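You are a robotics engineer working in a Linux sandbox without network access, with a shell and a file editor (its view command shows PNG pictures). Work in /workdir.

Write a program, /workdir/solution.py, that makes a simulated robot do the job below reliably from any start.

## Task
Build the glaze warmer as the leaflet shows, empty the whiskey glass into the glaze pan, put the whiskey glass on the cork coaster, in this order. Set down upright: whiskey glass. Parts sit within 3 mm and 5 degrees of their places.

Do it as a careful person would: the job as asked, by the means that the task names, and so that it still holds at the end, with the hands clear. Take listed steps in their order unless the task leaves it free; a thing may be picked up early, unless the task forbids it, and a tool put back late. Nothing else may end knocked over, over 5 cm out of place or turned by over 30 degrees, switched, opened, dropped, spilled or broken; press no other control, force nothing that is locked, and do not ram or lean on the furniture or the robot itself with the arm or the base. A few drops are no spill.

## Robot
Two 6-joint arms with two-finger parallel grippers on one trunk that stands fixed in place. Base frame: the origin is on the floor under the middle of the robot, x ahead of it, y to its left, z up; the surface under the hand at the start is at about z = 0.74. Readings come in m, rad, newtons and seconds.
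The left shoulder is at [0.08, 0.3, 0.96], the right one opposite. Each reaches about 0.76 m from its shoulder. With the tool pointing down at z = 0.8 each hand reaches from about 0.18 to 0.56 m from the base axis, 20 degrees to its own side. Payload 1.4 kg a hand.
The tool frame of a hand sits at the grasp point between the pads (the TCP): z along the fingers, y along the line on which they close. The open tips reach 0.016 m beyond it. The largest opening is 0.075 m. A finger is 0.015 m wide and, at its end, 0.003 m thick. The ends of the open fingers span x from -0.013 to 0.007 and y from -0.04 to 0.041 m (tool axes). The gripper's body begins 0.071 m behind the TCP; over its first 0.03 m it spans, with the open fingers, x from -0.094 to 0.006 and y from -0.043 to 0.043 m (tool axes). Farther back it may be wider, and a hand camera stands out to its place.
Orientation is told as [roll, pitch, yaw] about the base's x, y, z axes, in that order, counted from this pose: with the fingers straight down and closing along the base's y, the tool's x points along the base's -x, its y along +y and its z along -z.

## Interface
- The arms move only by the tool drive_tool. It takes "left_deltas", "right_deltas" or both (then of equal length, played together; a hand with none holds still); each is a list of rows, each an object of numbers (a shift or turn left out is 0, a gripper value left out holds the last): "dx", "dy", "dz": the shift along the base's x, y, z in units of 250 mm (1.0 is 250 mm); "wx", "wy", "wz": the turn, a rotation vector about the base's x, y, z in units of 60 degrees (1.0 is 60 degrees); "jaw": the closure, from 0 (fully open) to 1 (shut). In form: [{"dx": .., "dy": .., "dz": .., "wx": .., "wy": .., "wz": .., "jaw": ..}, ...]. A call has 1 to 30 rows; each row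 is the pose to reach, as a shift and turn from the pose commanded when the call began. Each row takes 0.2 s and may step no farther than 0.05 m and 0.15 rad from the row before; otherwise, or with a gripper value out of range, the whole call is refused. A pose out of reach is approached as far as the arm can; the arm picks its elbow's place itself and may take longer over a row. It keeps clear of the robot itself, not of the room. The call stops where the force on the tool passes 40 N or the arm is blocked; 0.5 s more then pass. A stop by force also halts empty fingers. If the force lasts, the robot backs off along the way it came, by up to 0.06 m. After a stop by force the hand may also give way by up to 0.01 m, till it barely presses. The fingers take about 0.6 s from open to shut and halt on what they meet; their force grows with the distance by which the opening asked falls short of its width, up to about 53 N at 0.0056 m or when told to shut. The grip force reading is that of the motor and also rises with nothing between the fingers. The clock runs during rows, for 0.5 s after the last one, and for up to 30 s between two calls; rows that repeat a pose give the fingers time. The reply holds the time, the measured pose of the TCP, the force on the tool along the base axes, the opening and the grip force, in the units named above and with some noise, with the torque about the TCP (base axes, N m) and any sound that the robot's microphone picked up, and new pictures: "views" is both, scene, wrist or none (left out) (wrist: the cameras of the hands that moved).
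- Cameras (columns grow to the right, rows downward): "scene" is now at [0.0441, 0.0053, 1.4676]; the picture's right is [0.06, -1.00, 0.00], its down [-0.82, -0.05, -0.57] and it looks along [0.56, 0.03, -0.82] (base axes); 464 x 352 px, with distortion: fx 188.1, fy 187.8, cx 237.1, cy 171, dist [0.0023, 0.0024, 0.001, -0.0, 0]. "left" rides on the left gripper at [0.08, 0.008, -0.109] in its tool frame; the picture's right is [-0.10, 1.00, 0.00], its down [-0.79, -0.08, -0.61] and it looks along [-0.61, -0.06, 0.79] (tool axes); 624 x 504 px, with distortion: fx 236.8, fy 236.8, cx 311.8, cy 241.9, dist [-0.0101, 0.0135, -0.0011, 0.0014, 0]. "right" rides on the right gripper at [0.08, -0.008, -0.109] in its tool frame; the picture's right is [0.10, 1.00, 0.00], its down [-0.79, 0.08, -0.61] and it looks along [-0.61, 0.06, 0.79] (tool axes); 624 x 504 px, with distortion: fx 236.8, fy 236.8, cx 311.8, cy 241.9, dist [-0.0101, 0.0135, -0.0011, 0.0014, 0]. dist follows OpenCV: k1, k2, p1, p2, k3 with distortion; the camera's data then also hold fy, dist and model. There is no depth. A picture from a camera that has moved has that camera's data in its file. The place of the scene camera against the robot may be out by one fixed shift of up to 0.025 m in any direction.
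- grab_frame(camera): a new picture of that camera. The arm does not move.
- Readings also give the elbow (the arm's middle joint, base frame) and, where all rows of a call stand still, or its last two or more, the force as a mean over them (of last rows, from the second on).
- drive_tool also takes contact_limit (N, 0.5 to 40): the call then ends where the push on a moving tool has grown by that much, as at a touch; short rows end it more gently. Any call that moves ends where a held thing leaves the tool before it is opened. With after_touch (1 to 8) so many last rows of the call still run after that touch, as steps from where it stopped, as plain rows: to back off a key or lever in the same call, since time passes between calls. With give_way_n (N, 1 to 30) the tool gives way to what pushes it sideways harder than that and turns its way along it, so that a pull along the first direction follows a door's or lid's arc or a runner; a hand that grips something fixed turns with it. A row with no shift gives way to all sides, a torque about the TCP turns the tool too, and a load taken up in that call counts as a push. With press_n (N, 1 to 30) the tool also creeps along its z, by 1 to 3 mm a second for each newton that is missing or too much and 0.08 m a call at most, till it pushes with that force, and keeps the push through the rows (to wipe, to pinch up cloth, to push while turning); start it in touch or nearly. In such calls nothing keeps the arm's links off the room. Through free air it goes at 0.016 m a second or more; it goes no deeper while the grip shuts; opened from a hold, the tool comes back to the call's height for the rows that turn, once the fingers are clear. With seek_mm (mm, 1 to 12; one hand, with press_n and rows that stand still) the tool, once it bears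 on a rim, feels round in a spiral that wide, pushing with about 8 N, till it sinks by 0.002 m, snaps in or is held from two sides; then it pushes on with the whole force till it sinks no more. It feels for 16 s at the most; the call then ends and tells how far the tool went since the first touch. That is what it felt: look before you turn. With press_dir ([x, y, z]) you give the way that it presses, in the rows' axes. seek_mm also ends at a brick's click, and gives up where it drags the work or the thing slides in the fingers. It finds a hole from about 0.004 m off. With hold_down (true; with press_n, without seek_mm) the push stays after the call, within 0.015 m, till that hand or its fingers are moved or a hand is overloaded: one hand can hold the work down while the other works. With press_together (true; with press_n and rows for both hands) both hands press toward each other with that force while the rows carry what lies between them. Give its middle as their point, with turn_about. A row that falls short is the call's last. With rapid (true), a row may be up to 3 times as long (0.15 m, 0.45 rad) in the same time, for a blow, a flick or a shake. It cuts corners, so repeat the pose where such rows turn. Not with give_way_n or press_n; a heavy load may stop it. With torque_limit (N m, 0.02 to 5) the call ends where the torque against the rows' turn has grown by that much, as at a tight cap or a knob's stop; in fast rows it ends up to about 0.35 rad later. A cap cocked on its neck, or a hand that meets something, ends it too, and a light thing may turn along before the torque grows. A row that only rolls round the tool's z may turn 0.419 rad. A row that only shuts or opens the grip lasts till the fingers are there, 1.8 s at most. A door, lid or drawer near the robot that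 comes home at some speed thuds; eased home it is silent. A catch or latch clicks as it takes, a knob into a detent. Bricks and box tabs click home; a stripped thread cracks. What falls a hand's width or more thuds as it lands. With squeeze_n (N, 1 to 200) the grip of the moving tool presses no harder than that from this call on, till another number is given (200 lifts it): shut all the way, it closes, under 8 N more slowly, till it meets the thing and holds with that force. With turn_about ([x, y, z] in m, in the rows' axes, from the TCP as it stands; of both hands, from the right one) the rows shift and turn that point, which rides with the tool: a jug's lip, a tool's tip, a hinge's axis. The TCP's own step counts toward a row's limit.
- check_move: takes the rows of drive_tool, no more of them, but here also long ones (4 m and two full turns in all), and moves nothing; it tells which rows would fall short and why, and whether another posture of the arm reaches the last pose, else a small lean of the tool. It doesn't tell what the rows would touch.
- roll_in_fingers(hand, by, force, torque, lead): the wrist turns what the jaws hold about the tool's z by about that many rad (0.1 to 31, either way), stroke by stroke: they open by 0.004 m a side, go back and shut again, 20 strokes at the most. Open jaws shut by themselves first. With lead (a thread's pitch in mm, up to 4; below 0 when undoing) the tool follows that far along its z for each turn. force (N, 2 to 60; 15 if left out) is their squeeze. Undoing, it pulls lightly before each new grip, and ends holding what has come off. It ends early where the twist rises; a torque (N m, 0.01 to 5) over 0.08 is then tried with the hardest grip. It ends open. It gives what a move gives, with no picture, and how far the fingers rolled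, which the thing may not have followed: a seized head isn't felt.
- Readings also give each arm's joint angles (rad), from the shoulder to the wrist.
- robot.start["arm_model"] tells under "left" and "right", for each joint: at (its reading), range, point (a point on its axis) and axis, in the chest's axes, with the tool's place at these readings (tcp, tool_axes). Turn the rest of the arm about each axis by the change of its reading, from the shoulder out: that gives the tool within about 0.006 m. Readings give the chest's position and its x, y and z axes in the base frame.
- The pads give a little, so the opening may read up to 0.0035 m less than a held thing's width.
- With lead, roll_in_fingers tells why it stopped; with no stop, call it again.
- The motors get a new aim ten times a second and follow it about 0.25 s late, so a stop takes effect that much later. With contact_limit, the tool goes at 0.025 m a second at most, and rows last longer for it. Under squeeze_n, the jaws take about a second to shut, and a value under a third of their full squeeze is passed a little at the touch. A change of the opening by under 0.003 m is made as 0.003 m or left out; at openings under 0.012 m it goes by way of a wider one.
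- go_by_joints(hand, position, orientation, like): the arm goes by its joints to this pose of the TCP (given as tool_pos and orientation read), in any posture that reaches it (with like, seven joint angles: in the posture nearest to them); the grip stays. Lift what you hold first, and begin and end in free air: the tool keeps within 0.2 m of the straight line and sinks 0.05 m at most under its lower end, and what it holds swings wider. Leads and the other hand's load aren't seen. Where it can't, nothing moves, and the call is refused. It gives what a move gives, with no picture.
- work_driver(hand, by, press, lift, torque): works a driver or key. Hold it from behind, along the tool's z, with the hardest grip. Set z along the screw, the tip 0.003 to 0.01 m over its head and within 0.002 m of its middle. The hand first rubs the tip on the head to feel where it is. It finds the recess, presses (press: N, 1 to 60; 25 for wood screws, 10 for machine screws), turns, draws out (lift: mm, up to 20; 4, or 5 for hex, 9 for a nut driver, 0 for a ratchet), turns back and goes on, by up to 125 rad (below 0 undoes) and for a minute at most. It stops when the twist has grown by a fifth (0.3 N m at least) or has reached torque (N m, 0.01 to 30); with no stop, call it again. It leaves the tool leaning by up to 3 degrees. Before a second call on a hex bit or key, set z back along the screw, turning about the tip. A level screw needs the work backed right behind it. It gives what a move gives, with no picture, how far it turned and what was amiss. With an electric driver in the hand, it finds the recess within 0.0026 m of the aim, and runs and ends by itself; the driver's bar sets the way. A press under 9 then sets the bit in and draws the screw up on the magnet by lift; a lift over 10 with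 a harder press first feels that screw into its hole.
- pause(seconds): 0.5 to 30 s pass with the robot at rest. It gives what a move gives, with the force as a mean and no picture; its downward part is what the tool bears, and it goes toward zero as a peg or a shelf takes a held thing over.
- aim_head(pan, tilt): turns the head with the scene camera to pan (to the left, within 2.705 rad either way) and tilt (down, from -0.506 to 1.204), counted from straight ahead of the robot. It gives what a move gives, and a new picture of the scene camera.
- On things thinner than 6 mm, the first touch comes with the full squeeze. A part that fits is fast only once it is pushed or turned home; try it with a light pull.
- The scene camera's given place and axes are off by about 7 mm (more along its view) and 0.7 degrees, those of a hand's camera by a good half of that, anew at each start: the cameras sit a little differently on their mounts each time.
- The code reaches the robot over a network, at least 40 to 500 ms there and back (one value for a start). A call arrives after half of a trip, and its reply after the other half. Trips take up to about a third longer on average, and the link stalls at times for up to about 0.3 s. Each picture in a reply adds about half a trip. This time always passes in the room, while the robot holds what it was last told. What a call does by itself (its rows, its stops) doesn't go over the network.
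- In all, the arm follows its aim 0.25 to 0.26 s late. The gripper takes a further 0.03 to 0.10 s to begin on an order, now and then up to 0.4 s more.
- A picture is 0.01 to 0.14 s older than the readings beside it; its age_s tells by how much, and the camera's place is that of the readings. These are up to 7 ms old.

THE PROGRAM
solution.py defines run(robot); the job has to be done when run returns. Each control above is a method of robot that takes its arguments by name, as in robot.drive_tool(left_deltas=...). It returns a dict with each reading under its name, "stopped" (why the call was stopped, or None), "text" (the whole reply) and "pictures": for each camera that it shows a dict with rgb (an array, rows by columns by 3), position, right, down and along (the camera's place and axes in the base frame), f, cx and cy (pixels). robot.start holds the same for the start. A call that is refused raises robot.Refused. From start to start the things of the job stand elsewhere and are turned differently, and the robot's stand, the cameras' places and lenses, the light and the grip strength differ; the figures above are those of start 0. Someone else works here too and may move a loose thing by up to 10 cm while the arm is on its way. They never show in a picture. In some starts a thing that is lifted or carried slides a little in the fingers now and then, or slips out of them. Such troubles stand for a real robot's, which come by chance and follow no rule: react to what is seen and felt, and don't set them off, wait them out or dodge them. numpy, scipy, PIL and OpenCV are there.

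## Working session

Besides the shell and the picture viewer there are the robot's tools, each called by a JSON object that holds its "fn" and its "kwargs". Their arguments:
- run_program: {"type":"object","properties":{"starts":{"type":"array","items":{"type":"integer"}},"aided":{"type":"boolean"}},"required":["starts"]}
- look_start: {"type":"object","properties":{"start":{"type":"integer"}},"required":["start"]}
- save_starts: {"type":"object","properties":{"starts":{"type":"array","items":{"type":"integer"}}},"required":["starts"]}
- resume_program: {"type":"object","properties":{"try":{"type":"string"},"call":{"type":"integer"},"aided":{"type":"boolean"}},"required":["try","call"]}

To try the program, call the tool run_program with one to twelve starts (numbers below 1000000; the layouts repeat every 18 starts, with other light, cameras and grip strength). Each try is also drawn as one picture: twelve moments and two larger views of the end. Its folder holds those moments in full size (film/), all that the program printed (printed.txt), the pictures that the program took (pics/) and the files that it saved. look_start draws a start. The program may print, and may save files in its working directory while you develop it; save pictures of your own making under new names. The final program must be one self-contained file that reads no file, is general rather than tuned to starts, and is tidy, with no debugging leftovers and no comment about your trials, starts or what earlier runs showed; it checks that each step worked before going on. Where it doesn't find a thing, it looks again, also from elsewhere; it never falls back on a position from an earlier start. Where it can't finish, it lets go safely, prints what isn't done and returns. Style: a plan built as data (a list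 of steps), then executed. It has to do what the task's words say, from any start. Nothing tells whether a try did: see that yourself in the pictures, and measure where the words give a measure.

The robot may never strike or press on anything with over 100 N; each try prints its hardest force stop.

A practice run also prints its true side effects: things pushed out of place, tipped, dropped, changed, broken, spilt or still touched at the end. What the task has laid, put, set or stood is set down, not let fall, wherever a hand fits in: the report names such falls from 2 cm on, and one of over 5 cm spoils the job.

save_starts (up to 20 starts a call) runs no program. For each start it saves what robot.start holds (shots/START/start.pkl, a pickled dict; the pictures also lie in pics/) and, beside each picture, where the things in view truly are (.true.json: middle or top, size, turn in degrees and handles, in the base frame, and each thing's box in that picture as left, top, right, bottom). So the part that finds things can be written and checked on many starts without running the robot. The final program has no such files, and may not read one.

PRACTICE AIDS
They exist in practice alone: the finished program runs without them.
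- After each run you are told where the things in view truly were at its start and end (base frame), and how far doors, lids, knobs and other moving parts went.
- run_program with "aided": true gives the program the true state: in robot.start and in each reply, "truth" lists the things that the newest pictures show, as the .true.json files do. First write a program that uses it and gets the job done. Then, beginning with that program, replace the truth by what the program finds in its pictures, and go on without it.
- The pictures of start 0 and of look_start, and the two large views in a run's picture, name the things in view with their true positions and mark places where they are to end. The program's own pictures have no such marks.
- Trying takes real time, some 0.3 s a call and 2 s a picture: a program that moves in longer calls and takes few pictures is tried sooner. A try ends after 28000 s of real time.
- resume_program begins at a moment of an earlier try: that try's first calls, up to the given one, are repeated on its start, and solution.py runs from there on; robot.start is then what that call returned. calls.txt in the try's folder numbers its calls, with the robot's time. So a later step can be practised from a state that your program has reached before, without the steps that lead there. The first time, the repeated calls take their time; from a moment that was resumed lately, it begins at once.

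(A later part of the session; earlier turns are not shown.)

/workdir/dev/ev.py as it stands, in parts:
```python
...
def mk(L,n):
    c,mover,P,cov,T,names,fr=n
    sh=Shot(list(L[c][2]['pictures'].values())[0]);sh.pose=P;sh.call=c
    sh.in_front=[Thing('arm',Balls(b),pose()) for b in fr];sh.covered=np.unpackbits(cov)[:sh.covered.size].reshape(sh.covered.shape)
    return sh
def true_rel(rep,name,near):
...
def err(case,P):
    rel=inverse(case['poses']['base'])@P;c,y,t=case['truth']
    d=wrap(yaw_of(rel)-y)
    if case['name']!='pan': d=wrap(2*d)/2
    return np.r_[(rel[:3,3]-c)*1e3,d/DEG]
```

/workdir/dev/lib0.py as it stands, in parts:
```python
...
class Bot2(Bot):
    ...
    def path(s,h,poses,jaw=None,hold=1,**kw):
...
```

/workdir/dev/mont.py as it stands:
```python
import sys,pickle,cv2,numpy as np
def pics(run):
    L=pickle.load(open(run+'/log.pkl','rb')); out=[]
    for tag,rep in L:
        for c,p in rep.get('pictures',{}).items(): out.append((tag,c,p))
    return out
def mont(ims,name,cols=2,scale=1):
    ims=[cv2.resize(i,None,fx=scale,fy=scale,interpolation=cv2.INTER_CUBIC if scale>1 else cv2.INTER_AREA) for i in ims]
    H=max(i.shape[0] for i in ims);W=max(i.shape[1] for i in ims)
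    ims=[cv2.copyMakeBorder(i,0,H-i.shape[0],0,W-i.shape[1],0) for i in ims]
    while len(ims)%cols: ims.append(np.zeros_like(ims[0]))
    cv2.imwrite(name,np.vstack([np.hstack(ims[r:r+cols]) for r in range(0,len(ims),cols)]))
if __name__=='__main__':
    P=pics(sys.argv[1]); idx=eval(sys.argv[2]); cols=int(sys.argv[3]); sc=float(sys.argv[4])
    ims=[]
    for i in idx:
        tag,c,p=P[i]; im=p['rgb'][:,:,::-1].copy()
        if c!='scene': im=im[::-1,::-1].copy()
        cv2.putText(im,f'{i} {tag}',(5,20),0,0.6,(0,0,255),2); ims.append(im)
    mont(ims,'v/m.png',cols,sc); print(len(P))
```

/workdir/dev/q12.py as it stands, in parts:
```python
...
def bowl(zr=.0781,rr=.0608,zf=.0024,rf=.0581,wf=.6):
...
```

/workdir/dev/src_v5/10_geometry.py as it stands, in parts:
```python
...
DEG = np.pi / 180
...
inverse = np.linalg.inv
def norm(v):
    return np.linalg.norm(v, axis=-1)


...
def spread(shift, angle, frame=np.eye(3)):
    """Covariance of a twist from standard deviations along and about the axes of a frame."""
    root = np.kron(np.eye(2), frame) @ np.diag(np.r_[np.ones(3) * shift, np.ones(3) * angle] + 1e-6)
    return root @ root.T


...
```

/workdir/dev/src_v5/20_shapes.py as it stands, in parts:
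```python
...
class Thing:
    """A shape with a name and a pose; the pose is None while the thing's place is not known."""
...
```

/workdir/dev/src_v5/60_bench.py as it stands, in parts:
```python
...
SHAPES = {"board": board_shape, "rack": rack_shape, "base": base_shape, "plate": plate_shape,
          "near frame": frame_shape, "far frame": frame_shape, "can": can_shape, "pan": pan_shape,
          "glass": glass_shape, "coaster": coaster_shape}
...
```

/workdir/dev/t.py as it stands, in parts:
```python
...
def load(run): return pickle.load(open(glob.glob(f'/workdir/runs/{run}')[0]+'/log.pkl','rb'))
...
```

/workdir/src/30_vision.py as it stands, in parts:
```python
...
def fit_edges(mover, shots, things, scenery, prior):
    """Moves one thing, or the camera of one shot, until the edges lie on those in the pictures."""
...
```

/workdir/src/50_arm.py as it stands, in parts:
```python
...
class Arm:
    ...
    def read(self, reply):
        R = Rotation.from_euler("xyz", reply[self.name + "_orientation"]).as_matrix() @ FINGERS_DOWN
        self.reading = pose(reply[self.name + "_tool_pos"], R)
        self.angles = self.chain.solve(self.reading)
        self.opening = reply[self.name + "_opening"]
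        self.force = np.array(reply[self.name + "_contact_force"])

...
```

```bash
cd /workdir && export OMP_NUM_THREADS=1 OPENBLAS_NUM_THREADS=1; python3 - <<'E'
exec(open('/workdir/dev/t.py').read())
for run,lo,hi in (('018_start80',160,376),('018_start73',150,335)):
    L,N=load(run);print(run)
    for i,(n,k,r) in enumerate(L):
        if lo<i<hi and r.get('pictures'):
            t={o['name'].split()[-1]:o for o in r['truth']}
            if 'pan' in t:
                p=t['pan'];y=p['yaw']*DEG;c=np.array(p['centre'])-.0443*np.array([np.cos(y),np.sin(y),0])
                print(i,list(r['pictures'])[0][0],np.round(c,4),p['yaw'],'tilt',p['tilt'],p['foot_top_z'],'base',t.get('base',{}).get('centre'),'plate',t.get('plate',{}).get('centre'))
E
```

```text
018_start80
163 l [0.5613 0.1348 0.794 ] -179.0 tilt 0 [0.752, 0.837] base [0.502, -0.085, 0.76] plate [0.503, -0.085, 0.837]
169 l [0.5572 0.1303 0.84  ] -177.0 tilt 3 [0.794, 0.887] base [0.502, -0.085, 0.76] plate [0.503, -0.085, 0.837]
173 l [ 0.4989 -0.0858  0.917 ] 136.0 tilt 5 [0.867, 0.967] base [0.502, -0.085, 0.76] plate [0.503, -0.085, 0.837]
174 r [ 0.4989 -0.0858  0.917 ] 136.0 tilt 5 [0.867, 0.967] base [0.502, -0.085, 0.76] plate [0.503, -0.085, 0.837]
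178 l [ 0.5003 -0.0873  0.884 ] 135.0 tilt 6 [0.829, 0.939] base [0.502, -0.085, 0.76] plate [0.503, -0.085, 0.837]
179 r [ 0.5003 -0.0873  0.884 ] 135.0 tilt 6 [0.829, 0.939] base [0.502, -0.085, 0.76] plate [0.503, -0.085, 0.837]
186 l [ 0.5019 -0.0878  0.884 ] 136.0 tilt 6 [0.829, 0.939] base [0.502, -0.085, 0.76] plate [0.503, -0.085, 0.837]
187 r [ 0.5019 -0.0878  0.884 ] 136.0 tilt 6 [0.829, 0.939] base [0.502, -0.085, 0.76] plate [0.503, -0.085, 0.837]
192 l [ 0.5019 -0.0878  0.885 ] 136.0 tilt 6 [0.83, 0.94] base [0.502, -0.085, 0.76] plate [0.503, -0.085, 0.837]
193 r [ 0.5019 -0.0878  0.885 ] 136.0 tilt 6 [0.83, 0.94] base [0.502, -0.085, 0.76] plate [0.503, -0.085, 0.837]
198 l [ 0.4999 -0.0868  0.886 ] 136.0 tilt 5 [0.832, 0.94] base [0.502, -0.085, 0.76] plate [0.503, -0.085, 0.837]
199 r [ 0.4999 -0.0868  0.886 ] 136.0 tilt 5 [0.832, 0.94] base [0.502, -0.085, 0.76] plate [0.503, -0.085, 0.837]
208 l [ 0.5009 -0.0878  0.915 ] 136.0 tilt 5 [0.861, 0.969] base [0.502, -0.085, 0.76] plate [0.503, -0.085, 0.837]
209 r [ 0.5009 -0.0878  0.915 ] 136.0 tilt 5 [0.861, 0.969] base [0.502, -0.085, 0.76] plate [0.503, -0.085, 0.837]
211 l [ 0.5009 -0.0928  0.888 ] 136.0 tilt 5 [0.834, 0.941] base [0.502, -0.085, 0.76] plate [0.503, -0.085, 0.837]
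212 r [ 0.5009 -0.0928  0.888 ] 136.0 tilt 5 [0.834, 0.941] base [0.502, -0.085, 0.76] plate [0.503, -0.085, 0.837]
218 l [ 0.5009 -0.0938  0.881 ] 136.0 tilt 6 [0.827, 0.935] base [0.502, -0.085, 0.76] plate [0.503, -0.085, 0.837]
219 r [ 0.5009 -0.0938  0.881 ] 136.0 tilt 6 [0.827, 0.935] base [0.502, -0.085, 0.76] plate [0.503, -0.085, 0.837]
223 l [ 0.5009 -0.0938  0.884 ] 136.0 tilt 6 [0.829, 0.938] base [0.502, -0.085, 0.76] plate [0.503, -0.085, 0.837]
224 r [ 0.5009 -0.0938  0.884 ] 136.0 tilt 6 [0.829, 0.938] base [0.502, -0.085, 0.76] plate [0.503, -0.085, 0.837]
231 l [ 0.4999 -0.0938  0.881 ] 136.0 tilt 6 [0.827, 0.935] base [0.502, -0.085, 0.76] plate [0.503, -0.085, 0.837]
232 r [ 0.4999 -0.0938  0.881 ] 136.0 tilt 6 [0.827, 0.935] base [0.502, -0.085, 0.76] plate [0.503, -0.085, 0.837]
240 l [ 0.5009 -0.0868  0.915 ] 136.0 tilt 5 [0.862, 0.968] base [0.502, -0.085, 0.76] plate [0.503, -0.085, 0.837]
241 r [ 0.5009 -0.0868  0.915 ] 136.0 tilt 5 [0.862, 0.968] base [0.502, -0.085, 0.76] plate [0.503, -0.085, 0.837]
244 l [ 0.5009 -0.0898  0.883 ] 136.0 tilt 6 [0.828, 0.938] base [0.502, -0.085, 0.76] plate [0.503, -0.085, 0.837]
245 r [ 0.5009 -0.0898  0.883 ] 136.0 tilt 6 [0.828, 0.938] base [0.502, -0.085, 0.76] plate [0.503, -0.085, 0.837]
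252 l [ 0.5009 -0.0878  0.884 ] 136.0 tilt 6 [0.828, 0.939] base [0.502, -0.085, 0.76] plate [0.503, -0.085, 0.837]
253 r [ 0.5009 -0.0878  0.884 ] 136.0 tilt 6 [0.828, 0.939] base [0.502, -0.085, 0.76] plate [0.503, -0.085, 0.837]
261 l [ 0.4999 -0.0898  0.884 ] 136.0 tilt 7 [0.828, 0.94] base [0.502, -0.085, 0.76] plate [0.503, -0.085, 0.837]
262 r [ 0.4999 -0.0898  0.884 ] 136.0 tilt 7 [0.828, 0.94] base [0.502, -0.085, 0.76] plate [0.503, -0.085, 0.837]
267 l [ 0.5009 -0.0878  0.882 ] 136.0 tilt 7 [0.826, 0.938] base [0.502, -0.085, 0.76] plate [0.503, -0.085, 0.837]
268 r [ 0.5009 -0.0878  0.882 ] 136.0 tilt 7 [0.826, 0.938] base [0.502, -0.085, 0.76] plate [0.503, -0.085, 0.837]
278 l [ 0.4989 -0.0858  0.908 ] 136.0 tilt 6 [0.854, 0.962] base [0.502, -0.085, 0.76] plate [0.503, -0.085, 0.837]
279 r [ 0.4989 -0.0858  0.908 ] 136.0 tilt 6 [0.854, 0.962] base [0.502, -0.085, 0.76] plate [0.503, -0.085, 0.837]
281 l [ 0.4989 -0.0928  0.884 ] 136.0 tilt 7 [0.827, 0.94] base [0.502, -0.085, 0.76] plate [0.503, -0.085, 0.837]
282 r [ 0.4989 -0.0928  0.884 ] 136.0 tilt 7 [0.827, 0.94] base [0.502, -0.085, 0.76] plate [0.503, -0.085, 0.837]
289 l [ 0.4989 -0.0938  0.88  ] 136.0 tilt 7 [0.824, 0.937] base [0.502, -0.085, 0.76] plate [0.503, -0.085, 0.837]
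290 r [ 0.4989 -0.0938  0.88  ] 136.0 tilt 7 [0.824, 0.937] base [0.502, -0.085, 0.76] plate [0.503, -0.085, 0.837]
297 l [ 0.4999 -0.0948  0.879 ] 136.0 tilt 8 [0.821, 0.938] base [0.502, -0.085, 0.76] plate [0.503, -0.085, 0.837]
298 r [ 0.4999 -0.0948  0.879 ] 136.0 tilt 8 [0.821, 0.938] base [0.502, -0.085, 0.76] plate [0.503, -0.085, 0.837]
304 l [ 0.5029 -0.0978  0.879 ] 136.0 tilt 8 [0.82, 0.939] base [0.502, -0.085, 0.76] plate [0.503, -0.085, 0.837]
305 r [ 0.5029 -0.0978  0.879 ] 136.0 tilt 8 [0.82, 0.939] base [0.502, -0.085, 0.76] plate [0.503, -0.085, 0.837]
314 l [ 0.5009 -0.0908  0.901 ] 136.0 tilt 7 [0.846, 0.957] base [0.502, -0.085, 0.76] plate [0.503, -0.085, 0.837]
315 r [ 0.5009 -0.0908  0.902 ] 136.0 tilt 7 [0.846, 0.957] base [0.502, -0.085, 0.76] plate [0.503, -0.085, 0.837]
318 l [ 0.5019 -0.0898  0.882 ] 136.0 tilt 8 [0.824, 0.94] base [0.502, -0.085, 0.76] plate [0.503, -0.085, 0.837]
319 r [ 0.5019 -0.0898  0.882 ] 136.0 tilt 8 [0.824, 0.94] base [0.502, -0.085, 0.76] plate [0.503, -0.085, 0.837]
326 l [ 0.5009 -0.0898  0.88  ] 136.0 tilt 8 [0.822, 0.938] base [0.502, -0.085, 0.76] plate [0.503, -0.085, 0.837]
327 r [ 0.5009 -0.0898  0.88  ] 136.0 tilt 8 [0.822, 0.938] base [0.502, -0.085, 0.76] plate [0.503, -0.085, 0.837]
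331 l [ 0.5019 -0.0908  0.88  ] 136.0 tilt 8 [0.821, 0.938] base [0.502, -0.085, 0.76] plate [0.503, -0.085, 0.837]
332 r [ 0.5019 -0.0908  0.88  ] 136.0 tilt 8 [0.821, 0.938] base [0.502, -0.085, 0.76] plate [0.503, -0.085, 0.837]
340 l [ 0.4999 -0.0898  0.88  ] 136.0 tilt 8 [0.821, 0.939] base [0.502, -0.085, 0.76] plate [0.503, -0.085, 0.837]
341 r [ 0.4999 -0.0898  0.88  ] 136.0 tilt 8 [0.821, 0.939] base [0.502, -0.085, 0.76] plate [0.503, -0.085, 0.837]
350 l [0.5563 0.1315 0.842 ] -178.0 tilt 8 [0.784, 0.9] base [0.502, -0.085, 0.76] plate [0.503, -0.085, 0.837]
354 l [0.5672 0.1293 0.797 ] -177.0 tilt 9 [0.735, 0.858] base [0.502, -0.085, 0.76] plate [0.503, -0.085, 0.837]
360 l [0.5712 0.1293 0.796 ] -177.0 tilt 5 [0.742, 0.85] base [0.502, -0.085, 0.76] plate [0.503, -0.085, 0.837]
366 l [0.5672 0.1321 0.797 ] -176.0 tilt 6 [0.742, 0.851] base [0.502, -0.085, 0.76] plate [0.503, -0.085, 0.837]
372 l [0.5612 0.1313 0.795 ] -177.0 tilt 3 [0.747, 0.842] base [0.502, -0.085, 0.76] plate [0.503, -0.085, 0.837]
018_start73
154 r [0.6123 0.05   0.794 ] -180.0 tilt 0 [0.752, 0.837] base [0.602, -0.135, 0.76] plate [0.602, -0.135, 0.837]
161 r [0.6042 0.0403 0.835 ] -177.0 tilt 4 [0.785, 0.885] base [0.602, -0.135, 0.76] plate [0.602, -0.135, 0.837]
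165 r [ 0.5964 -0.1332  0.922 ] 137.0 tilt 5 [0.872, 0.972] base [0.602, -0.135, 0.76] plate [0.602, -0.135, 0.837]
166 l [ 0.5964 -0.1332  0.922 ] 137.0 tilt 5 [0.872, 0.972] base [0.602, -0.135, 0.76] plate [0.602, -0.135, 0.837]
171 r [ 0.5969 -0.1378  0.927 ] 136.0 tilt 2 [0.881, 0.973] base [0.602, -0.135, 0.76] plate [0.602, -0.135, 0.837]
172 l [ 0.5969 -0.1378  0.927 ] 136.0 tilt 2 [0.881, 0.973] base [0.602, -0.135, 0.76] plate [0.602, -0.135, 0.837]
175 r [ 0.5969 -0.1368  0.891 ] 136.0 tilt 2 [0.844, 0.938] base [0.602, -0.135, 0.76] plate [0.602, -0.135, 0.837]
176 l [ 0.5969 -0.1368  0.891 ] 136.0 tilt 2 [0.844, 0.938] base [0.602, -0.135, 0.76] plate [0.602, -0.135, 0.837]
181 r [ 0.5999 -0.1348  0.877 ] 136.0 tilt 0 [0.835, 0.92] base [0.602, -0.135, 0.76] plate [0.602, -0.135, 0.837]
182 l [ 0.5999 -0.1348  0.877 ] 136.0 tilt 0 [0.835, 0.92] base [0.602, -0.135, 0.76] plate [0.602, -0.135, 0.837]
188 l [ 0.5989 -0.1348  0.877 ] 136.0 tilt 0 [0.835, 0.92] base [0.602, -0.135, 0.76] plate [0.602, -0.135, 0.837]
191 r [ 0.5989 -0.1348  0.877 ] 136.0 tilt 0 [0.835, 0.92] base [0.602, -0.135, 0.76] plate [0.602, -0.135, 0.837]
193 r [ 0.5989 -0.1348  0.877 ] 136.0 tilt 0 [0.835, 0.92] base [0.602, -0.135, 0.76] plate [0.602, -0.135, 0.837]
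197 r [ 0.5989 -0.1348  0.877 ] 136.0 tilt 0 [0.835, 0.92] base [0.602, -0.135, 0.76] plate [0.602, -0.135, 0.837]
203 r [ 0.5944 -0.1392  0.924 ] 137.0 tilt 3 [0.877, 0.97] base [0.602, -0.135, 0.76] plate [0.602, -0.135, 0.837]
207 r [ 0.5963 -0.1403  0.923 ] 135.0 tilt 2 [0.877, 0.969] base [0.602, -0.135, 0.76] plate [0.602, -0.135, 0.837]
208 l [ 0.5963 -0.1403  0.923 ] 135.0 tilt 2 [0.877, 0.969] base [0.602, -0.135, 0.76] plate [0.602, -0.135, 0.837]
211 r [ 0.6013 -0.1363  0.896 ] 135.0 tilt 1 [0.852, 0.94] base [0.602, -0.135, 0.76] plate [0.602, -0.135, 0.837]
212 l [ 0.6013 -0.1363  0.896 ] 135.0 tilt 1 [0.852, 0.94] base [0.602, -0.135, 0.76] plate [0.602, -0.135, 0.837]
218 r [ 0.6003 -0.1363  0.878 ] 135.0 tilt 1 [0.834, 0.921] base [0.602, -0.135, 0.76] plate [0.602, -0.135, 0.837]
219 l [ 0.6003 -0.1363  0.878 ] 135.0 tilt 1 [0.834, 0.921] base [0.602, -0.135, 0.76] plate [0.602, -0.135, 0.837]
225 l [ 0.6013 -0.1353  0.877 ] 135.0 tilt 0 [0.835, 0.92] base [0.602, -0.135, 0.76] plate [0.602, -0.135, 0.837]
228 r [ 0.6013 -0.1353  0.877 ] 135.0 tilt 0 [0.835, 0.92] base [0.602, -0.135, 0.76] plate [0.602, -0.135, 0.837]
230 r [ 0.6013 -0.1353  0.877 ] 135.0 tilt 0 [0.835, 0.92] base [0.602, -0.135, 0.76] plate [0.602, -0.135, 0.837]
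234 r [ 0.6013 -0.1353  0.877 ] 135.0 tilt 0 [0.835, 0.92] base [0.602, -0.135, 0.76] plate [0.602, -0.135, 0.837]
240 r [ 0.5943 -0.1383  0.921 ] 135.0 tilt 3 [0.875, 0.968] base [0.602, -0.135, 0.76] plate [0.602, -0.135, 0.837]
244 r [ 0.5953 -0.1413  0.924 ] 135.0 tilt 2 [0.878, 0.97] base [0.602, -0.135, 0.76] plate [0.602, -0.135, 0.837]
245 l [ 0.5953 -0.1413  0.924 ] 135.0 tilt 2 [0.878, 0.97] base [0.602, -0.135, 0.76] plate [0.602, -0.135, 0.837]
249 r [ 0.6003 -0.1363  0.896 ] 135.0 tilt 1 [0.851, 0.94] base [0.602, -0.135, 0.76] plate [0.602, -0.135, 0.837]
250 l [ 0.6003 -0.1363  0.896 ] 135.0 tilt 1 [0.851, 0.94] base [0.602, -0.135, 0.76] plate [0.602, -0.135, 0.837]
255 r [ 0.5983 -0.1363  0.878 ] 135.0 tilt 1 [0.834, 0.922] base [0.602, -0.135, 0.76] plate [0.602, -0.135, 0.837]
256 l [ 0.5983 -0.1363  0.878 ] 135.0 tilt 1 [0.834, 0.922] base [0.602, -0.135, 0.76] plate [0.602, -0.135, 0.837]
262 l [ 0.5993 -0.1353  0.877 ] 135.0 tilt 0 [0.835, 0.92] base [0.602, -0.135, 0.76] plate [0.602, -0.135, 0.837]
265 r [ 0.5993 -0.1353  0.877 ] 135.0 tilt 0 [0.835, 0.92] base [0.602, -0.135, 0.76] plate [0.602, -0.135, 0.837]
267 r [ 0.5993 -0.1353  0.877 ] 135.0 tilt 0 [0.835, 0.92] base [0.602, -0.135, 0.76] plate [0.602, -0.135, 0.837]
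271 r [ 0.5993 -0.1353  0.877 ] 135.0 tilt 0 [0.835, 0.92] base [0.602, -0.135, 0.76] plate [0.602, -0.135, 0.837]
278 r [ 0.5949 -0.1388  0.923 ] 136.0 tilt 3 [0.876, 0.97] base [0.602, -0.135, 0.76] plate [0.601, -0.135, 0.837]
282 r [ 0.5973 -0.1413  0.923 ] 135.0 tilt 2 [0.878, 0.969] base [0.602, -0.135, 0.76] plate [0.601, -0.135, 0.837]
283 l [ 0.5973 -0.1413  0.923 ] 135.0 tilt 2 [0.878, 0.969] base [0.602, -0.135, 0.76] plate [0.601, -0.135, 0.837]
286 r [ 0.6003 -0.1363  0.893 ] 135.0 tilt 0 [0.85, 0.936] base [0.602, -0.135, 0.76] plate [0.601, -0.135, 0.837]
287 l [ 0.6003 -0.1363  0.893 ] 135.0 tilt 0 [0.85, 0.936] base [0.602, -0.135, 0.76] plate [0.601, -0.135, 0.837]
291 r [ 0.6013 -0.1363  0.878 ] 135.0 tilt 1 [0.834, 0.922] base [0.602, -0.135, 0.76] plate [0.601, -0.135, 0.837]
292 l [ 0.6013 -0.1363  0.878 ] 135.0 tilt 1 [0.834, 0.922] base [0.602, -0.135, 0.76] plate [0.601, -0.135, 0.837]
298 l [ 0.6013 -0.1363  0.877 ] 135.0 tilt 0 [0.835, 0.92] base [0.602, -0.135, 0.76] plate [0.601, -0.135, 0.837]
301 r [ 0.6013 -0.1363  0.877 ] 135.0 tilt 0 [0.835, 0.92] base [0.602, -0.135, 0.76] plate [0.601, -0.135, 0.837]
303 r [ 0.6013 -0.1363  0.877 ] 135.0 tilt 0 [0.835, 0.92] base [0.602, -0.135, 0.76] plate [0.601, -0.135, 0.837]
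307 r [ 0.6013 -0.1363  0.877 ] 135.0 tilt 0 [0.835, 0.92] base [0.602, -0.135, 0.76] plate [0.601, -0.135, 0.837]
313 r [ 0.5973 -0.1403  0.923 ] 135.0 tilt 3 [0.877, 0.97] base [0.602, -0.135, 0.76] plate [0.601, -0.135, 0.837]
317 r [ 0.5963 -0.1413  0.925 ] 135.0 tilt 2 [0.88, 0.971] base [0.602, -0.135, 0.76] plate [0.601, -0.135, 0.837]
318 l [ 0.5963 -0.1413  0.925 ] 135.0 tilt 2 [0.88, 0.971] base [0.602, -0.135, 0.76] plate [0.601, -0.135, 0.837]
322 r [ 0.6013 -0.1363  0.895 ] 135.0 tilt 1 [0.851, 0.939] base [0.602, -0.135, 0.76] plate [0.601, -0.135, 0.837]
323 l [ 0.6013 -0.1363  0.895 ] 135.0 tilt 1 [0.851, 0.939] base [0.602, -0.135, 0.76] plate [0.601, -0.135, 0.837]
326 r [ 0.6003 -0.1363  0.878 ] 135.0 tilt 1 [0.834, 0.921] base [0.602, -0.135, 0.76] plate [0.601, -0.135, 0.837]
327 l [ 0.6003 -0.1363  0.878 ] 135.0 tilt 1 [0.834, 0.921] base [0.602, -0.135, 0.76] plate [0.601, -0.135, 0.837]
333 l [ 0.6003 -0.1363  0.877 ] 135.0 tilt 0 [0.835, 0.92] base [0.602, -0.135, 0.76] plate [0.601, -0.135, 0.837]
```

```bash
cd /workdir && sed -n '/===== set the pan/,/===== see/p' runs/018_start73/dbg.txt | grep -v "fit .* \(camera\|glass\|coaster\|base\)" | cut -c1-170 | head -75
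```

```text
[148] ===== set the pan between the plate's pins, handle to the near left t 388.1
[150]   fit [150] pan share 0.77 of 94 (1.0 -0.4 -0.6 mm, -0.3 -0.1 -0.3 deg) sd (1.4 0.9 0.8 mm, 0.3 0.3 0.3 deg)
[151] fingers right 0.0296 0.1 [-0.9 -0.6 -0.5]
[153] ease right () err (0.3 0.9 -0.8 mm, -0.3 0.6 0.3 deg) F [-0.4 -0.6  0.1]
[154]   fit [154] pan share 0.73 of 72 (0.5 -1.3 -0.9 mm, -0.0 0.1 1.2 deg) sd (0.6 0.6 0.3 mm, 0.2 0.2 0.3 deg)
[156] ease right () err (-0.1 1.5 -2.9 mm, -0.1 0.2 0.3 deg) F [ 0.6 -0.2  0. ]
[157] ease right () err (0.1 0.0 1.4 mm, -0.1 0.1 0.3 deg) F [0.2 0.8 0.1]
[158] fingers right 0.0056 58.1 [-0.5 -0.6  3. ]
[159] ease right (-3.8,) err (1.2 2.5 5.1 mm, 0.6 -0.1 0.4 deg) F [-0.2 -0.5 -1.7]
[161]   fit [161] pan share 0.32 of 12 (-0.3 0.0 0.3 mm, 0.0 -0.2 0.0 deg) sd (1.0 1.1 1.3 mm, 0.8 1.0 0.7 deg)
[161] measured 
[161] -- seat pan right grip z-lean 48
[163] ease right () (-2.0 0.3 50.4 mm, -2.5 1.3 0.8 deg) F [ 2.4  2.1 -2.1]
[166]   fit [165, 166] pan share 0.40 of 42 (1.0 -1.5 -1.1 mm, -1.5 -1.3 0.3 deg) sd (1.4 0.5 1.5 mm, 0.6 0.9 0.7 deg)
[166]   fit [165, 166] pan share 0.38 of 41 (1.5 -1.6 -0.6 mm, -1.6 -1.7 0.6 deg) sd (2.1 0.7 2.7 mm, 1.1 1.6 1.4 deg)
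[166] TROUBLE the pan does not show in the fingers
[166] -- seat pan right grip z-lean 51
[169] ease right () (-0.8 -0.9 53.2 mm, 0.0 0.1 -0.2 deg) F [ 0.1 -0.4 -3.7]
[172]   fit [171, 172] pan share 0.44 of 43 (1.2 -1.8 -1.6 mm, -1.5 -1.2 0.1 deg) sd (1.3 0.6 1.5 mm, 0.6 0.9 0.7 deg)
[172]   fit [171, 172] pan share 0.46 of 40 (-3.8 3.0 -5.1 mm, -0.2 0.4 -0.2 deg) sd (1.4 0.7 1.2 mm, 1.1 1.1 1.3 deg)
[172] measured (0.4 -2.6 51.9 mm, -1.5 -1.1 -0.0 deg)
[173] ease right () (-2.3 -1.6 16.2 mm, -0.1 -0.1 -0.2 deg) F [ 0.2  0.3 -3.2]
[174] ease right () (-0.0 -0.9 14.6 mm, -0.0 0.0 -0.0 deg) F [ 0.7  0.1 -3.8]
[176]   fit [175, 176] pan share 0.57 of 65 (-1.5 -0.1 -2.1 mm, 0.1 1.4 0.2 deg) sd (1.0 0.5 0.7 mm, 0.6 0.3 0.7 deg)
[176]   fit [175, 176] pan share 0.61 of 65 (-2.1 -0.4 -1.7 mm, -0.3 1.7 0.8 deg) sd (1.2 0.6 0.9 mm, 0.8 0.3 1.4 deg)
[176] measured (-1.9 -0.8 12.3 mm, 0.0 1.5 0.1 deg)
[177] ease right () (-0.6 -0.1 12.5 mm, -0.2 0.3 -0.1 deg) F [ 0.6 -0.2 -3.3]
[178] ease right () (-0.4 -0.0 15.2 mm, -0.2 -0.0 0.1 deg) F [-1.2 -1.1 -4.2]
[179] ease right () (-0.7 -0.3 5.4 mm, -0.0 0.0 -0.0 deg) F [ 0.2 -0.8 -4. ]
[180] ease right (5.3,) (1.7 2.6 -1.4 mm, 0.6 -0.5 -0.3 deg) F [1.3 1.  2.2]
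[182]   fit [181, 182] pan share 0.60 of 90 (-0.3 0.1 -0.1 mm, 0.5 0.3 0.0 deg) sd (1.1 0.4 0.3 mm, 0.3 0.3 0.7 deg)
[182]   fit [181, 182] pan share 0.61 of 89 (-3.2 3.0 0.3 mm, 0.5 0.2 0.4 deg) sd (1.0 0.4 0.3 mm, 0.3 0.4 1.2 deg)
[182] measured (1.8 1.4 -0.7 mm, 1.1 -0.2 -0.3 deg)
[183] ease right () (1.5 1.1 -0.4 mm, 1.1 -0.5 -0.2 deg) F [-0.1  0.9  0. ]
[184] ease right () (1.0 1.7 -0.1 mm, 1.3 -0.8 -0.2 deg) F [1.3 0.8 0.5]
[185] ease right () (0.9 -0.1 0.2 mm, 1.3 -0.8 -0.4 deg) F [ 1.5 -0.6 -0.2]
[186] fingers right 0.0303 0.1 [ 0.6  0.1 -0.1]
[191]   fit [188, 191] pan share 0.66 of 197 (-3.0 1.6 -0.9 mm, -0.2 0.2 1.8 deg) sd (0.6 0.6 0.3 mm, 0.3 0.2 0.2 deg)
[191] TROUBLE the pan sits off its place
[193]   fit [193] pan share 0.71 of 100 (0.4 0.2 -1.1 mm, -0.4 0.1 0.1 deg) sd (0.8 0.7 0.6 mm, 0.4 0.3 0.5 deg)
[194] fingers right 0.0303 0.0 [ 0.9  0.8 -0.2]
[196] ease right () err (-1.6 -1.0 -2.6 mm, 0.3 0.1 0.3 deg) F [-0.2 -0.3  0. ]
[197]   fit [197] pan share 0.83 of 75 (-1.4 -1.3 -0.9 mm, -1.2 1.1 0.4 deg) sd (0.5 0.3 0.2 mm, 0.2 0.2 0.4 deg)
[197]   fit [197] pan share 0.84 of 75 (-0.4 -0.3 0.1 mm, -0.2 0.2 -0.1 deg) sd (0.5 0.3 0.2 mm, 0.2 0.2 0.4 deg)
[199] ease right () err (-0.3 -1.0 -1.3 mm, 0.1 0.1 0.2 deg) F [ 0.3 -0.2 -0.5]
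[200] fingers right 0.0044 58.1 [-0.6 -0.4  2.2]
[201] ease right (-3.8,) err (1.5 0.7 3.2 mm, 0.1 -0.1 0.1 deg) F [-0.1  0.9 -4.3]
[203]   fit [203] pan share 0.71 of 47 (0.8 -2.3 -0.8 mm, -1.5 0.3 -0.2 deg) sd (1.0 0.6 0.3 mm, 0.2 0.2 0.7 deg)
[203] measured 
[203] -- seat pan right grip z-lean 34
[205] ease right () (-5.0 -5.2 45.2 mm, -1.4 1.4 0.3 deg) F [-0.2  0.3 -3.9]
[208]   fit [207, 208] pan share 0.66 of 117 (-0.5 -0.6 0.2 mm, -0.3 0.0 -0.0 deg) sd (0.7 0.4 0.2 mm, 0.2 0.1 0.4 deg)
[208]   fit [207, 208] pan share 0.67 of 116 (-0.8 -0.7 0.3 mm, -0.3 0.0 -0.2 deg) sd (0.7 0.4 0.2 mm, 0.2 0.1 0.5 deg)
[208] measured (-5.6 -5.8 45.3 mm, -1.7 1.5 0.3 deg)
[209] ease right () (-3.9 -3.0 11.1 mm, -0.2 0.4 0.0 deg) F [ 0.5 -0.5 -2.7]
[210] ease right () (-0.3 -0.9 18.5 mm, -0.1 -0.1 -0.1 deg) F [-0.1 -0.9 -3.5]
[212]   fit [211, 212] pan share 0.68 of 123 (-0.7 -0.6 0.2 mm, -0.1 -0.0 0.1 deg) sd (0.6 0.4 0.2 mm, 0.2 0.1 0.4 deg)
[212]   fit [211, 212] pan share 0.68 of 123 (-0.8 -0.6 0.2 mm, -0.1 0.0 0.1 deg) sd (0.7 0.5 0.2 mm, 0.2 0.1 0.4 deg)
[212] measured (-1.0 -1.7 18.7 mm, -0.2 -0.1 -0.0 deg)
[213] ease right () (0.4 -0.8 16.2 mm, 0.1 0.1 -0.0 deg) F [-0.3 -0.2 -3.9]
[214] ease right () (1.0 0.4 15.4 mm, -0.0 -0.2 -0.0 deg) F [ 0.3  1.1 -3.6]
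[215] ease right () (-0.4 1.0 14.0 mm, 0.0 0.1 0.2 deg) F [ 0.5 -0.4 -3.6]
[216] ease right () (-0.4 -0.4 4.3 mm, 0.0 -0.0 -0.0 deg) F [-1.   0.  -2.8]
[217] ease right (5.3,) (-2.8 0.2 -1.1 mm, 0.1 0.2 0.1 deg) F [2.5 0.1 1.2]
[219]   fit [218, 219] pan share 0.68 of 129 (0.2 -0.3 0.1 mm, 0.1 -0.1 -0.5 deg) sd (0.6 0.5 0.2 mm, 0.2 0.1 0.3 deg)
[219]   fit [218, 219] pan share 0.70 of 130 (0.0 -0.7 0.1 mm, 0.3 -0.1 -0.9 deg) sd (0.7 0.4 0.2 mm, 0.2 0.1 0.3 deg)
[219] measured (-2.0 -1.3 -0.3 mm, 0.2 0.1 -0.4 deg)
[220] ease right () (-1.9 -1.3 -0.6 mm, 0.2 0.4 -0.7 deg) F [-0.4 -0.8  1.7]
[221] ease right () (-2.1 -1.0 -0.9 mm, 0.1 0.6 -0.6 deg) F [-1.4 -0.1  1. ]
[222] ease right () (-1.3 -0.3 -1.2 mm, 0.0 0.6 -0.5 deg) F [-1.1 -1.1 -0.3]
[223] fingers right 0.0303 0.1 [-1.   0.2  0.1]
[228]   fit [225, 228] pan share 0.68 of 205 (-0.4 -1.3 -0.0 mm, -0.2 -0.0 0.1 deg) sd (0.4 0.5 0.3 mm, 0.2 0.2 0.2 deg)
[228] TROUBLE the pan sits off its place
[230]   fit [230] pan share 0.77 of 100 (0.3 0.5 -0.6 mm, 0.0 -0.3 0.2 deg) sd (0.8 0.7 0.6 mm, 0.3 0.3 0.4 deg)
[231] fingers right 0.0303 0.1 [0.  0.  0.1]
```

```bash
cd /workdir && export OMP_NUM_THREADS=1 OPENBLAS_NUM_THREADS=1; cat > dev/q13.py <<'E'
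__name__='x';exec(open('/workdir/dev/q12.py').read())
def cases2(pattern):
    out=[]
    for d in sorted(glob.glob('/workdir/runs/'+pattern)):
        if not os.path.exists(d+'/log.pkl'): continue
        L,N=pickle.load(open(d+'/log.pkl','rb'));seen={}
        for a,b in zip(N,N[1:]):
            if a[1]=='pan' and b[1]=='pan' and 0<b[0]-a[0]<5 and a[4].get('base') is not None: seen[a[0]]=(a,b)
        for c,(a,b) in seen.items():
            T=b[4];rel=inverse(T['base'])@T['pan']
            if norm(rel[:2,3])>.02: continue
            tr=true_rel(L[b[0]][2],'pan',rel[:3,3]) or true_rel(L[c][2],'pan',rel[:3,3])
            if tr is None or tr[2]>1: continue
            out.append(dict(run=d.split('/')[-1],call=c,name='pan',shots=[mk(L,a),mk(L,b)],poses=T,truth=tr,held=min(L[c][2]['left_opening'],L[c][2]['right_opening'])<.02))
    return out
cs=cases2(sys.argv[1]);R=defaultdict(list)
for c in cs:
    sc={k:Thing(k,SHAPES[k](),v) for k,v in c['poses'].items() if v is not None and k in SHAPES};t=sc['pan'];P=t.pose;S=list(sc.values())
    R[c['held'],'logged'].append(np.r_[err(c,P),0,0])
    for key in ((.0781,.0608,.0024,.0581,1.),(.0781,.0608,.0024,.0587,1.),(.0781,.0608,.0012,.0583,1.),(.0781,.0612,.0024,.0587,1.),(.0775,.0608,.0024,.0587,1.)):
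        t.shape=bowl(*key);t.pose=P;f=fit_edges(t,c['shots'],[t],S,spread(.003,1.5*DEG));R[c['held'],key].append(np.r_[err(c,t.pose),f.share,f.in_view])
for k,v in sorted(R.items(),key=lambda kv:kv[0][0]): v=np.array(v);print(len(v),k,'mean',np.round(v.mean(0),2),'rms',np.round(np.sqrt((v**2).mean(0)),2)[:4],'max',np.round(abs(v).max(0),1)[:4])
E
python3 dev/q13.py '018*' > /tmp/a.txt & python3 dev/q13.py '01[4-7]*' > /tmp/b.txt; wait; cat /tmp/a.txt /tmp/b.txt
```

```text
11 (False, 'logged') mean [-0.16 -0.05 -0.13  0.04  0.    0.  ] rms [0.54 0.85 0.32 0.44] max [1.1 1.4 0.7 0.7]
11 (False, (0.0781, 0.0608, 0.0024, 0.0581, 1.0)) mean [ -0.5   -0.54  -0.02  -0.08   0.77 231.23] rms [0.59 1.09 0.3  0.44] max [1.  1.6 0.6 0.6]
11 (False, (0.0781, 0.0608, 0.0024, 0.0587, 1.0)) mean [ -0.17  -0.43   0.11  -0.04   0.75 231.13] rms [0.43 0.84 0.35 0.44] max [0.9 1.5 0.6 0.7]
11 (False, (0.0781, 0.0608, 0.0012, 0.0583, 1.0)) mean [ -0.1   -0.53   0.07  -0.06   0.73 230.6 ] rms [0.57 1.01 0.29 0.47] max [1.2 2.1 0.5 0.7]
11 (False, (0.0781, 0.0612, 0.0024, 0.0587, 1.0)) mean [ -0.17  -0.43   0.11  -0.04   0.75 231.13] rms [0.43 0.84 0.35 0.44] max [0.9 1.5 0.6 0.7]
11 (False, (0.0775, 0.0608, 0.0024, 0.0587, 1.0)) mean [ -0.17  -0.43   0.11  -0.04   0.75 231.13] rms [0.43 0.84 0.35 0.44] max [0.9 1.5 0.6 0.7]
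19 (True, 'logged') mean [ 0.37 -0.04 -0.   -0.23  0.    0.  ] rms [1.13 1.31 0.58 0.61] max [3.2 4.1 1.3 1.2]
19 (True, (0.0781, 0.0608, 0.0024, 0.0581, 1.0)) mean [ -0.22  -0.34   0.18  -0.44   0.72 163.1 ] rms [1.17 0.82 0.61 0.75] max [3.6 1.9 1.3 1.3]
19 (True, (0.0781, 0.0608, 0.0024, 0.0587, 1.0)) mean [  0.35  -0.25  -0.    -0.29   0.72 162.94] rms [1.03 0.79 0.55 0.68] max [2.5 1.8 1.1 1.4]
19 (True, (0.0781, 0.0608, 0.0012, 0.0583, 1.0)) mean [  0.73  -0.42   0.04  -0.21   0.68 162.49] rms [1.12 0.81 0.64 0.62] max [2.5 1.6 1.3 1.3]
19 (True, (0.0781, 0.0612, 0.0024, 0.0587, 1.0)) mean [  0.36  -0.24  -0.01  -0.3    0.72 162.83] rms [1.03 0.79 0.55 0.69] max [2.5 1.8 1.1 1.5]
19 (True, (0.0775, 0.0608, 0.0024, 0.0587, 1.0)) mean [  0.32  -0.29   0.03  -0.28   0.71 162.85] rms [1.02 0.79 0.61 0.66] max [2.5 1.8 1.4 1.2]
11 (False, 'logged') mean [-0.14  0.65  0.33  0.02  0.    0.  ] rms [0.68 1.15 0.55 0.39] max [1.3 2.3 1.3 0.6]
11 (False, (0.0781, 0.0608, 0.0024, 0.0581, 1.0)) mean [ -0.41   0.54   0.34  -0.07   0.8  202.69] rms [0.87 1.1  0.57 0.46] max [1.8 2.3 1.3 0.8]
11 (False, (0.0781, 0.0608, 0.0024, 0.0587, 1.0)) mean [ -0.     0.51   0.3   -0.09   0.79 202.46] rms [0.53 1.12 0.54 0.47] max [1.1 2.2 1.3 0.9]
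11 (False, (0.0781, 0.0608, 0.0012, 0.0583, 1.0)) mean [ -0.2    0.68   0.33   0.05   0.76 201.84] rms [0.66 1.17 0.55 0.42] max [1.3 2.2 1.3 0.6]
11 (False, (0.0781, 0.0612, 0.0024, 0.0587, 1.0)) mean [ -0.     0.51   0.3   -0.09   0.79 202.46] rms [0.53 1.12 0.54 0.47] max [1.1 2.2 1.3 0.9]
11 (False, (0.0775, 0.0608, 0.0024, 0.0587, 1.0)) mean [ -0.     0.51   0.3   -0.09   0.79 202.46] rms [0.53 1.12 0.54 0.47] max [1.1 2.2 1.3 0.9]
48 (True, 'logged') mean [ 0.37  0.26  0.11 -0.06  0.    0.  ] rms [1.26 0.94 0.76 1.16] max [5.8 2.2 2.5 4.3]
48 (True, (0.0781, 0.0608, 0.0024, 0.0581, 1.0)) mean [ -0.38   0.13   0.26  -0.26   0.75 159.22] rms [1.21 1.36 0.9  1.32] max [4.5 3.2 3.1 4.8]
48 (True, (0.0781, 0.0608, 0.0024, 0.0587, 1.0)) mean [  0.16   0.13   0.26  -0.12   0.76 159.08] rms [1.17 0.97 0.9  1.18] max [5.2 2.2 2.9 4.8]
48 (True, (0.0781, 0.0608, 0.0012, 0.0583, 1.0)) mean [  0.64   0.08   0.3   -0.08   0.73 158.98] rms [1.28 0.95 0.9  1.29] max [5.8 2.4 2.8 4.9]
48 (True, (0.0781, 0.0612, 0.0024, 0.0587, 1.0)) mean [  0.13   0.08   0.27  -0.14   0.76 159.11] rms [1.14 1.02 0.91 1.19] max [5.2 2.5 2.9 4.8]
48 (True, (0.0775, 0.0608, 0.0024, 0.0587, 1.0)) mean [  0.17   0.24   0.2   -0.15   0.75 158.94] rms [1.27 0.89 0.76 1.15] max [6.3 2.2 2.5 4.8]
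```

```bash
cd /workdir && export OMP_NUM_THREADS=1 OPENBLAS_NUM_THREADS=1; python3 - <<'E'
exec(open('/workdir/dev/t.py').read())
L,N=load('018_start80')
for i,(n,k,r) in enumerate(L):
    if i>371: print(i,{a:(b if 'deltas' not in a else (len(b),{x:round(y,3) for x,y in b[-1].items()})) for a,b in k.items()},r['left_tool_pos'],r['left_contact_force'],r['left_opening'],r['stopped'])
E
sed -n '1,/TROUBLE/p' runs/018_start72/dbg.txt | grep -E "camera|coaster|search" | cut -c1-150 | tail -22
```

```text
372 {'left_deltas': (1, {'dx': 0.0, 'dy': 0.0, 'dz': 0.0, 'wx': 0.0, 'wy': 0.0, 'wz': 0.0}), 'views': 'wrist'} [0.5645, 0.0724, 0.8069] [0.2, -1.9, 19.2] 0.0062 None
373 {'left_deltas': (12, {'dx': -0.012, 'dy': 0.006, 'dz': -0.0, 'wx': 0.0, 'wy': 0.0, 'wz': 0.0})} [0.5642, 0.0725, 0.8069] [0.2, -1.0, 19.3] 0.0062 None
374 {'left_deltas': (12, {'dx': -0.012, 'dy': 0.006, 'dz': -0.0, 'wx': 0.0, 'wy': 0.0, 'wz': 0.0})} [0.5629, 0.0728, 0.8071] [0.9, -1.9, 18.7] 0.0062 None
375 {'left_deltas': (12, {'dx': -0.009, 'dy': 0.006, 'dz': -0.0, 'wx': 0.0, 'wy': 0.0, 'wz': 0.0})} [0.5623, 0.0733, 0.8069] [1.1, -0.9, 17.8] 0.0066 None
376 {'left_deltas': (2, {'dx': 0.0, 'dy': 0.0, 'dz': 0.0, 'wx': 0.0, 'wy': 0.0, 'wz': 0.0, 'jaw': 0.6})} [0.5583, 0.0759, 0.7972] [0.1, 1.8, 1.3] 0.0199 stopped in row 1 (left hand): the force on the tool passed its limit at 40 N (the readings are from after the stop); the commanded pose is now the measured one
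[5]   fit [5] camera share 0.92 of 211 (-12.2 -14.2 1.6 mm, -2.4 -3.2 0.6 deg) sd (0.5 1.1 0.7 mm, 0.1 0.1 0.2 deg)
[7]   fit [7] camera share 0.90 of 231 (-1.5 -2.5 0.0 mm, -0.1 0.1 -0.2 deg) sd (0.5 0.7 0.4 mm, 0.1 0.1 0.1 deg)
[9]   fit [9] camera share 0.89 of 228 (0.1 -0.1 0.4 mm, 0.2 -0.0 -0.0 deg) sd (0.7 1.9 1.0 mm, 0.2 0.1 0.2 deg)
[12]   fit [12] camera share 0.92 of 272 (-10.0 -4.6 2.7 mm, -1.4 -3.7 3.7 deg) sd (0.9 0.8 0.6 mm, 0.1 0.2 0.1 deg)
[14]   fit [14] camera share 0.97 of 232 (-1.5 -0.1 -0.9 mm, -0.2 -0.1 0.3 deg) sd (0.6 1.0 0.4 mm, 0.1 0.1 0.1 deg)
[14] search can (array([ 0.3526, -0.0146,  0.7532]), 0, 0)
[14] search pan (array([0.4746, 0.2785, 0.7541]), 85, 14)
[14] search glass (array([0.2968, 0.1188, 0.7521]), 0, 0)
[14] search coaster None
[16]   fit [16] camera share 0.98 of 233 (1.2 -0.2 -0.2 mm, -0.2 0.2 -0.1 deg) sd (0.6 0.8 0.5 mm, 0.1 0.1 0.1 deg)
[19]   fit [19] camera share 0.97 of 214 (0.9 0.9 -0.1 mm, -0.1 -0.2 0.1 deg) sd (0.6 0.7 0.5 mm, 0.1 0.1 0.1 deg)
[21]   fit [21] camera share 0.94 of 164 (0.3 0.2 0.8 mm, -0.1 -0.0 0.1 deg) sd (0.7 1.2 1.0 mm, 0.1 0.1 0.1 deg)
[21] search coaster None
[21] TROUBLE not found: coaster
```

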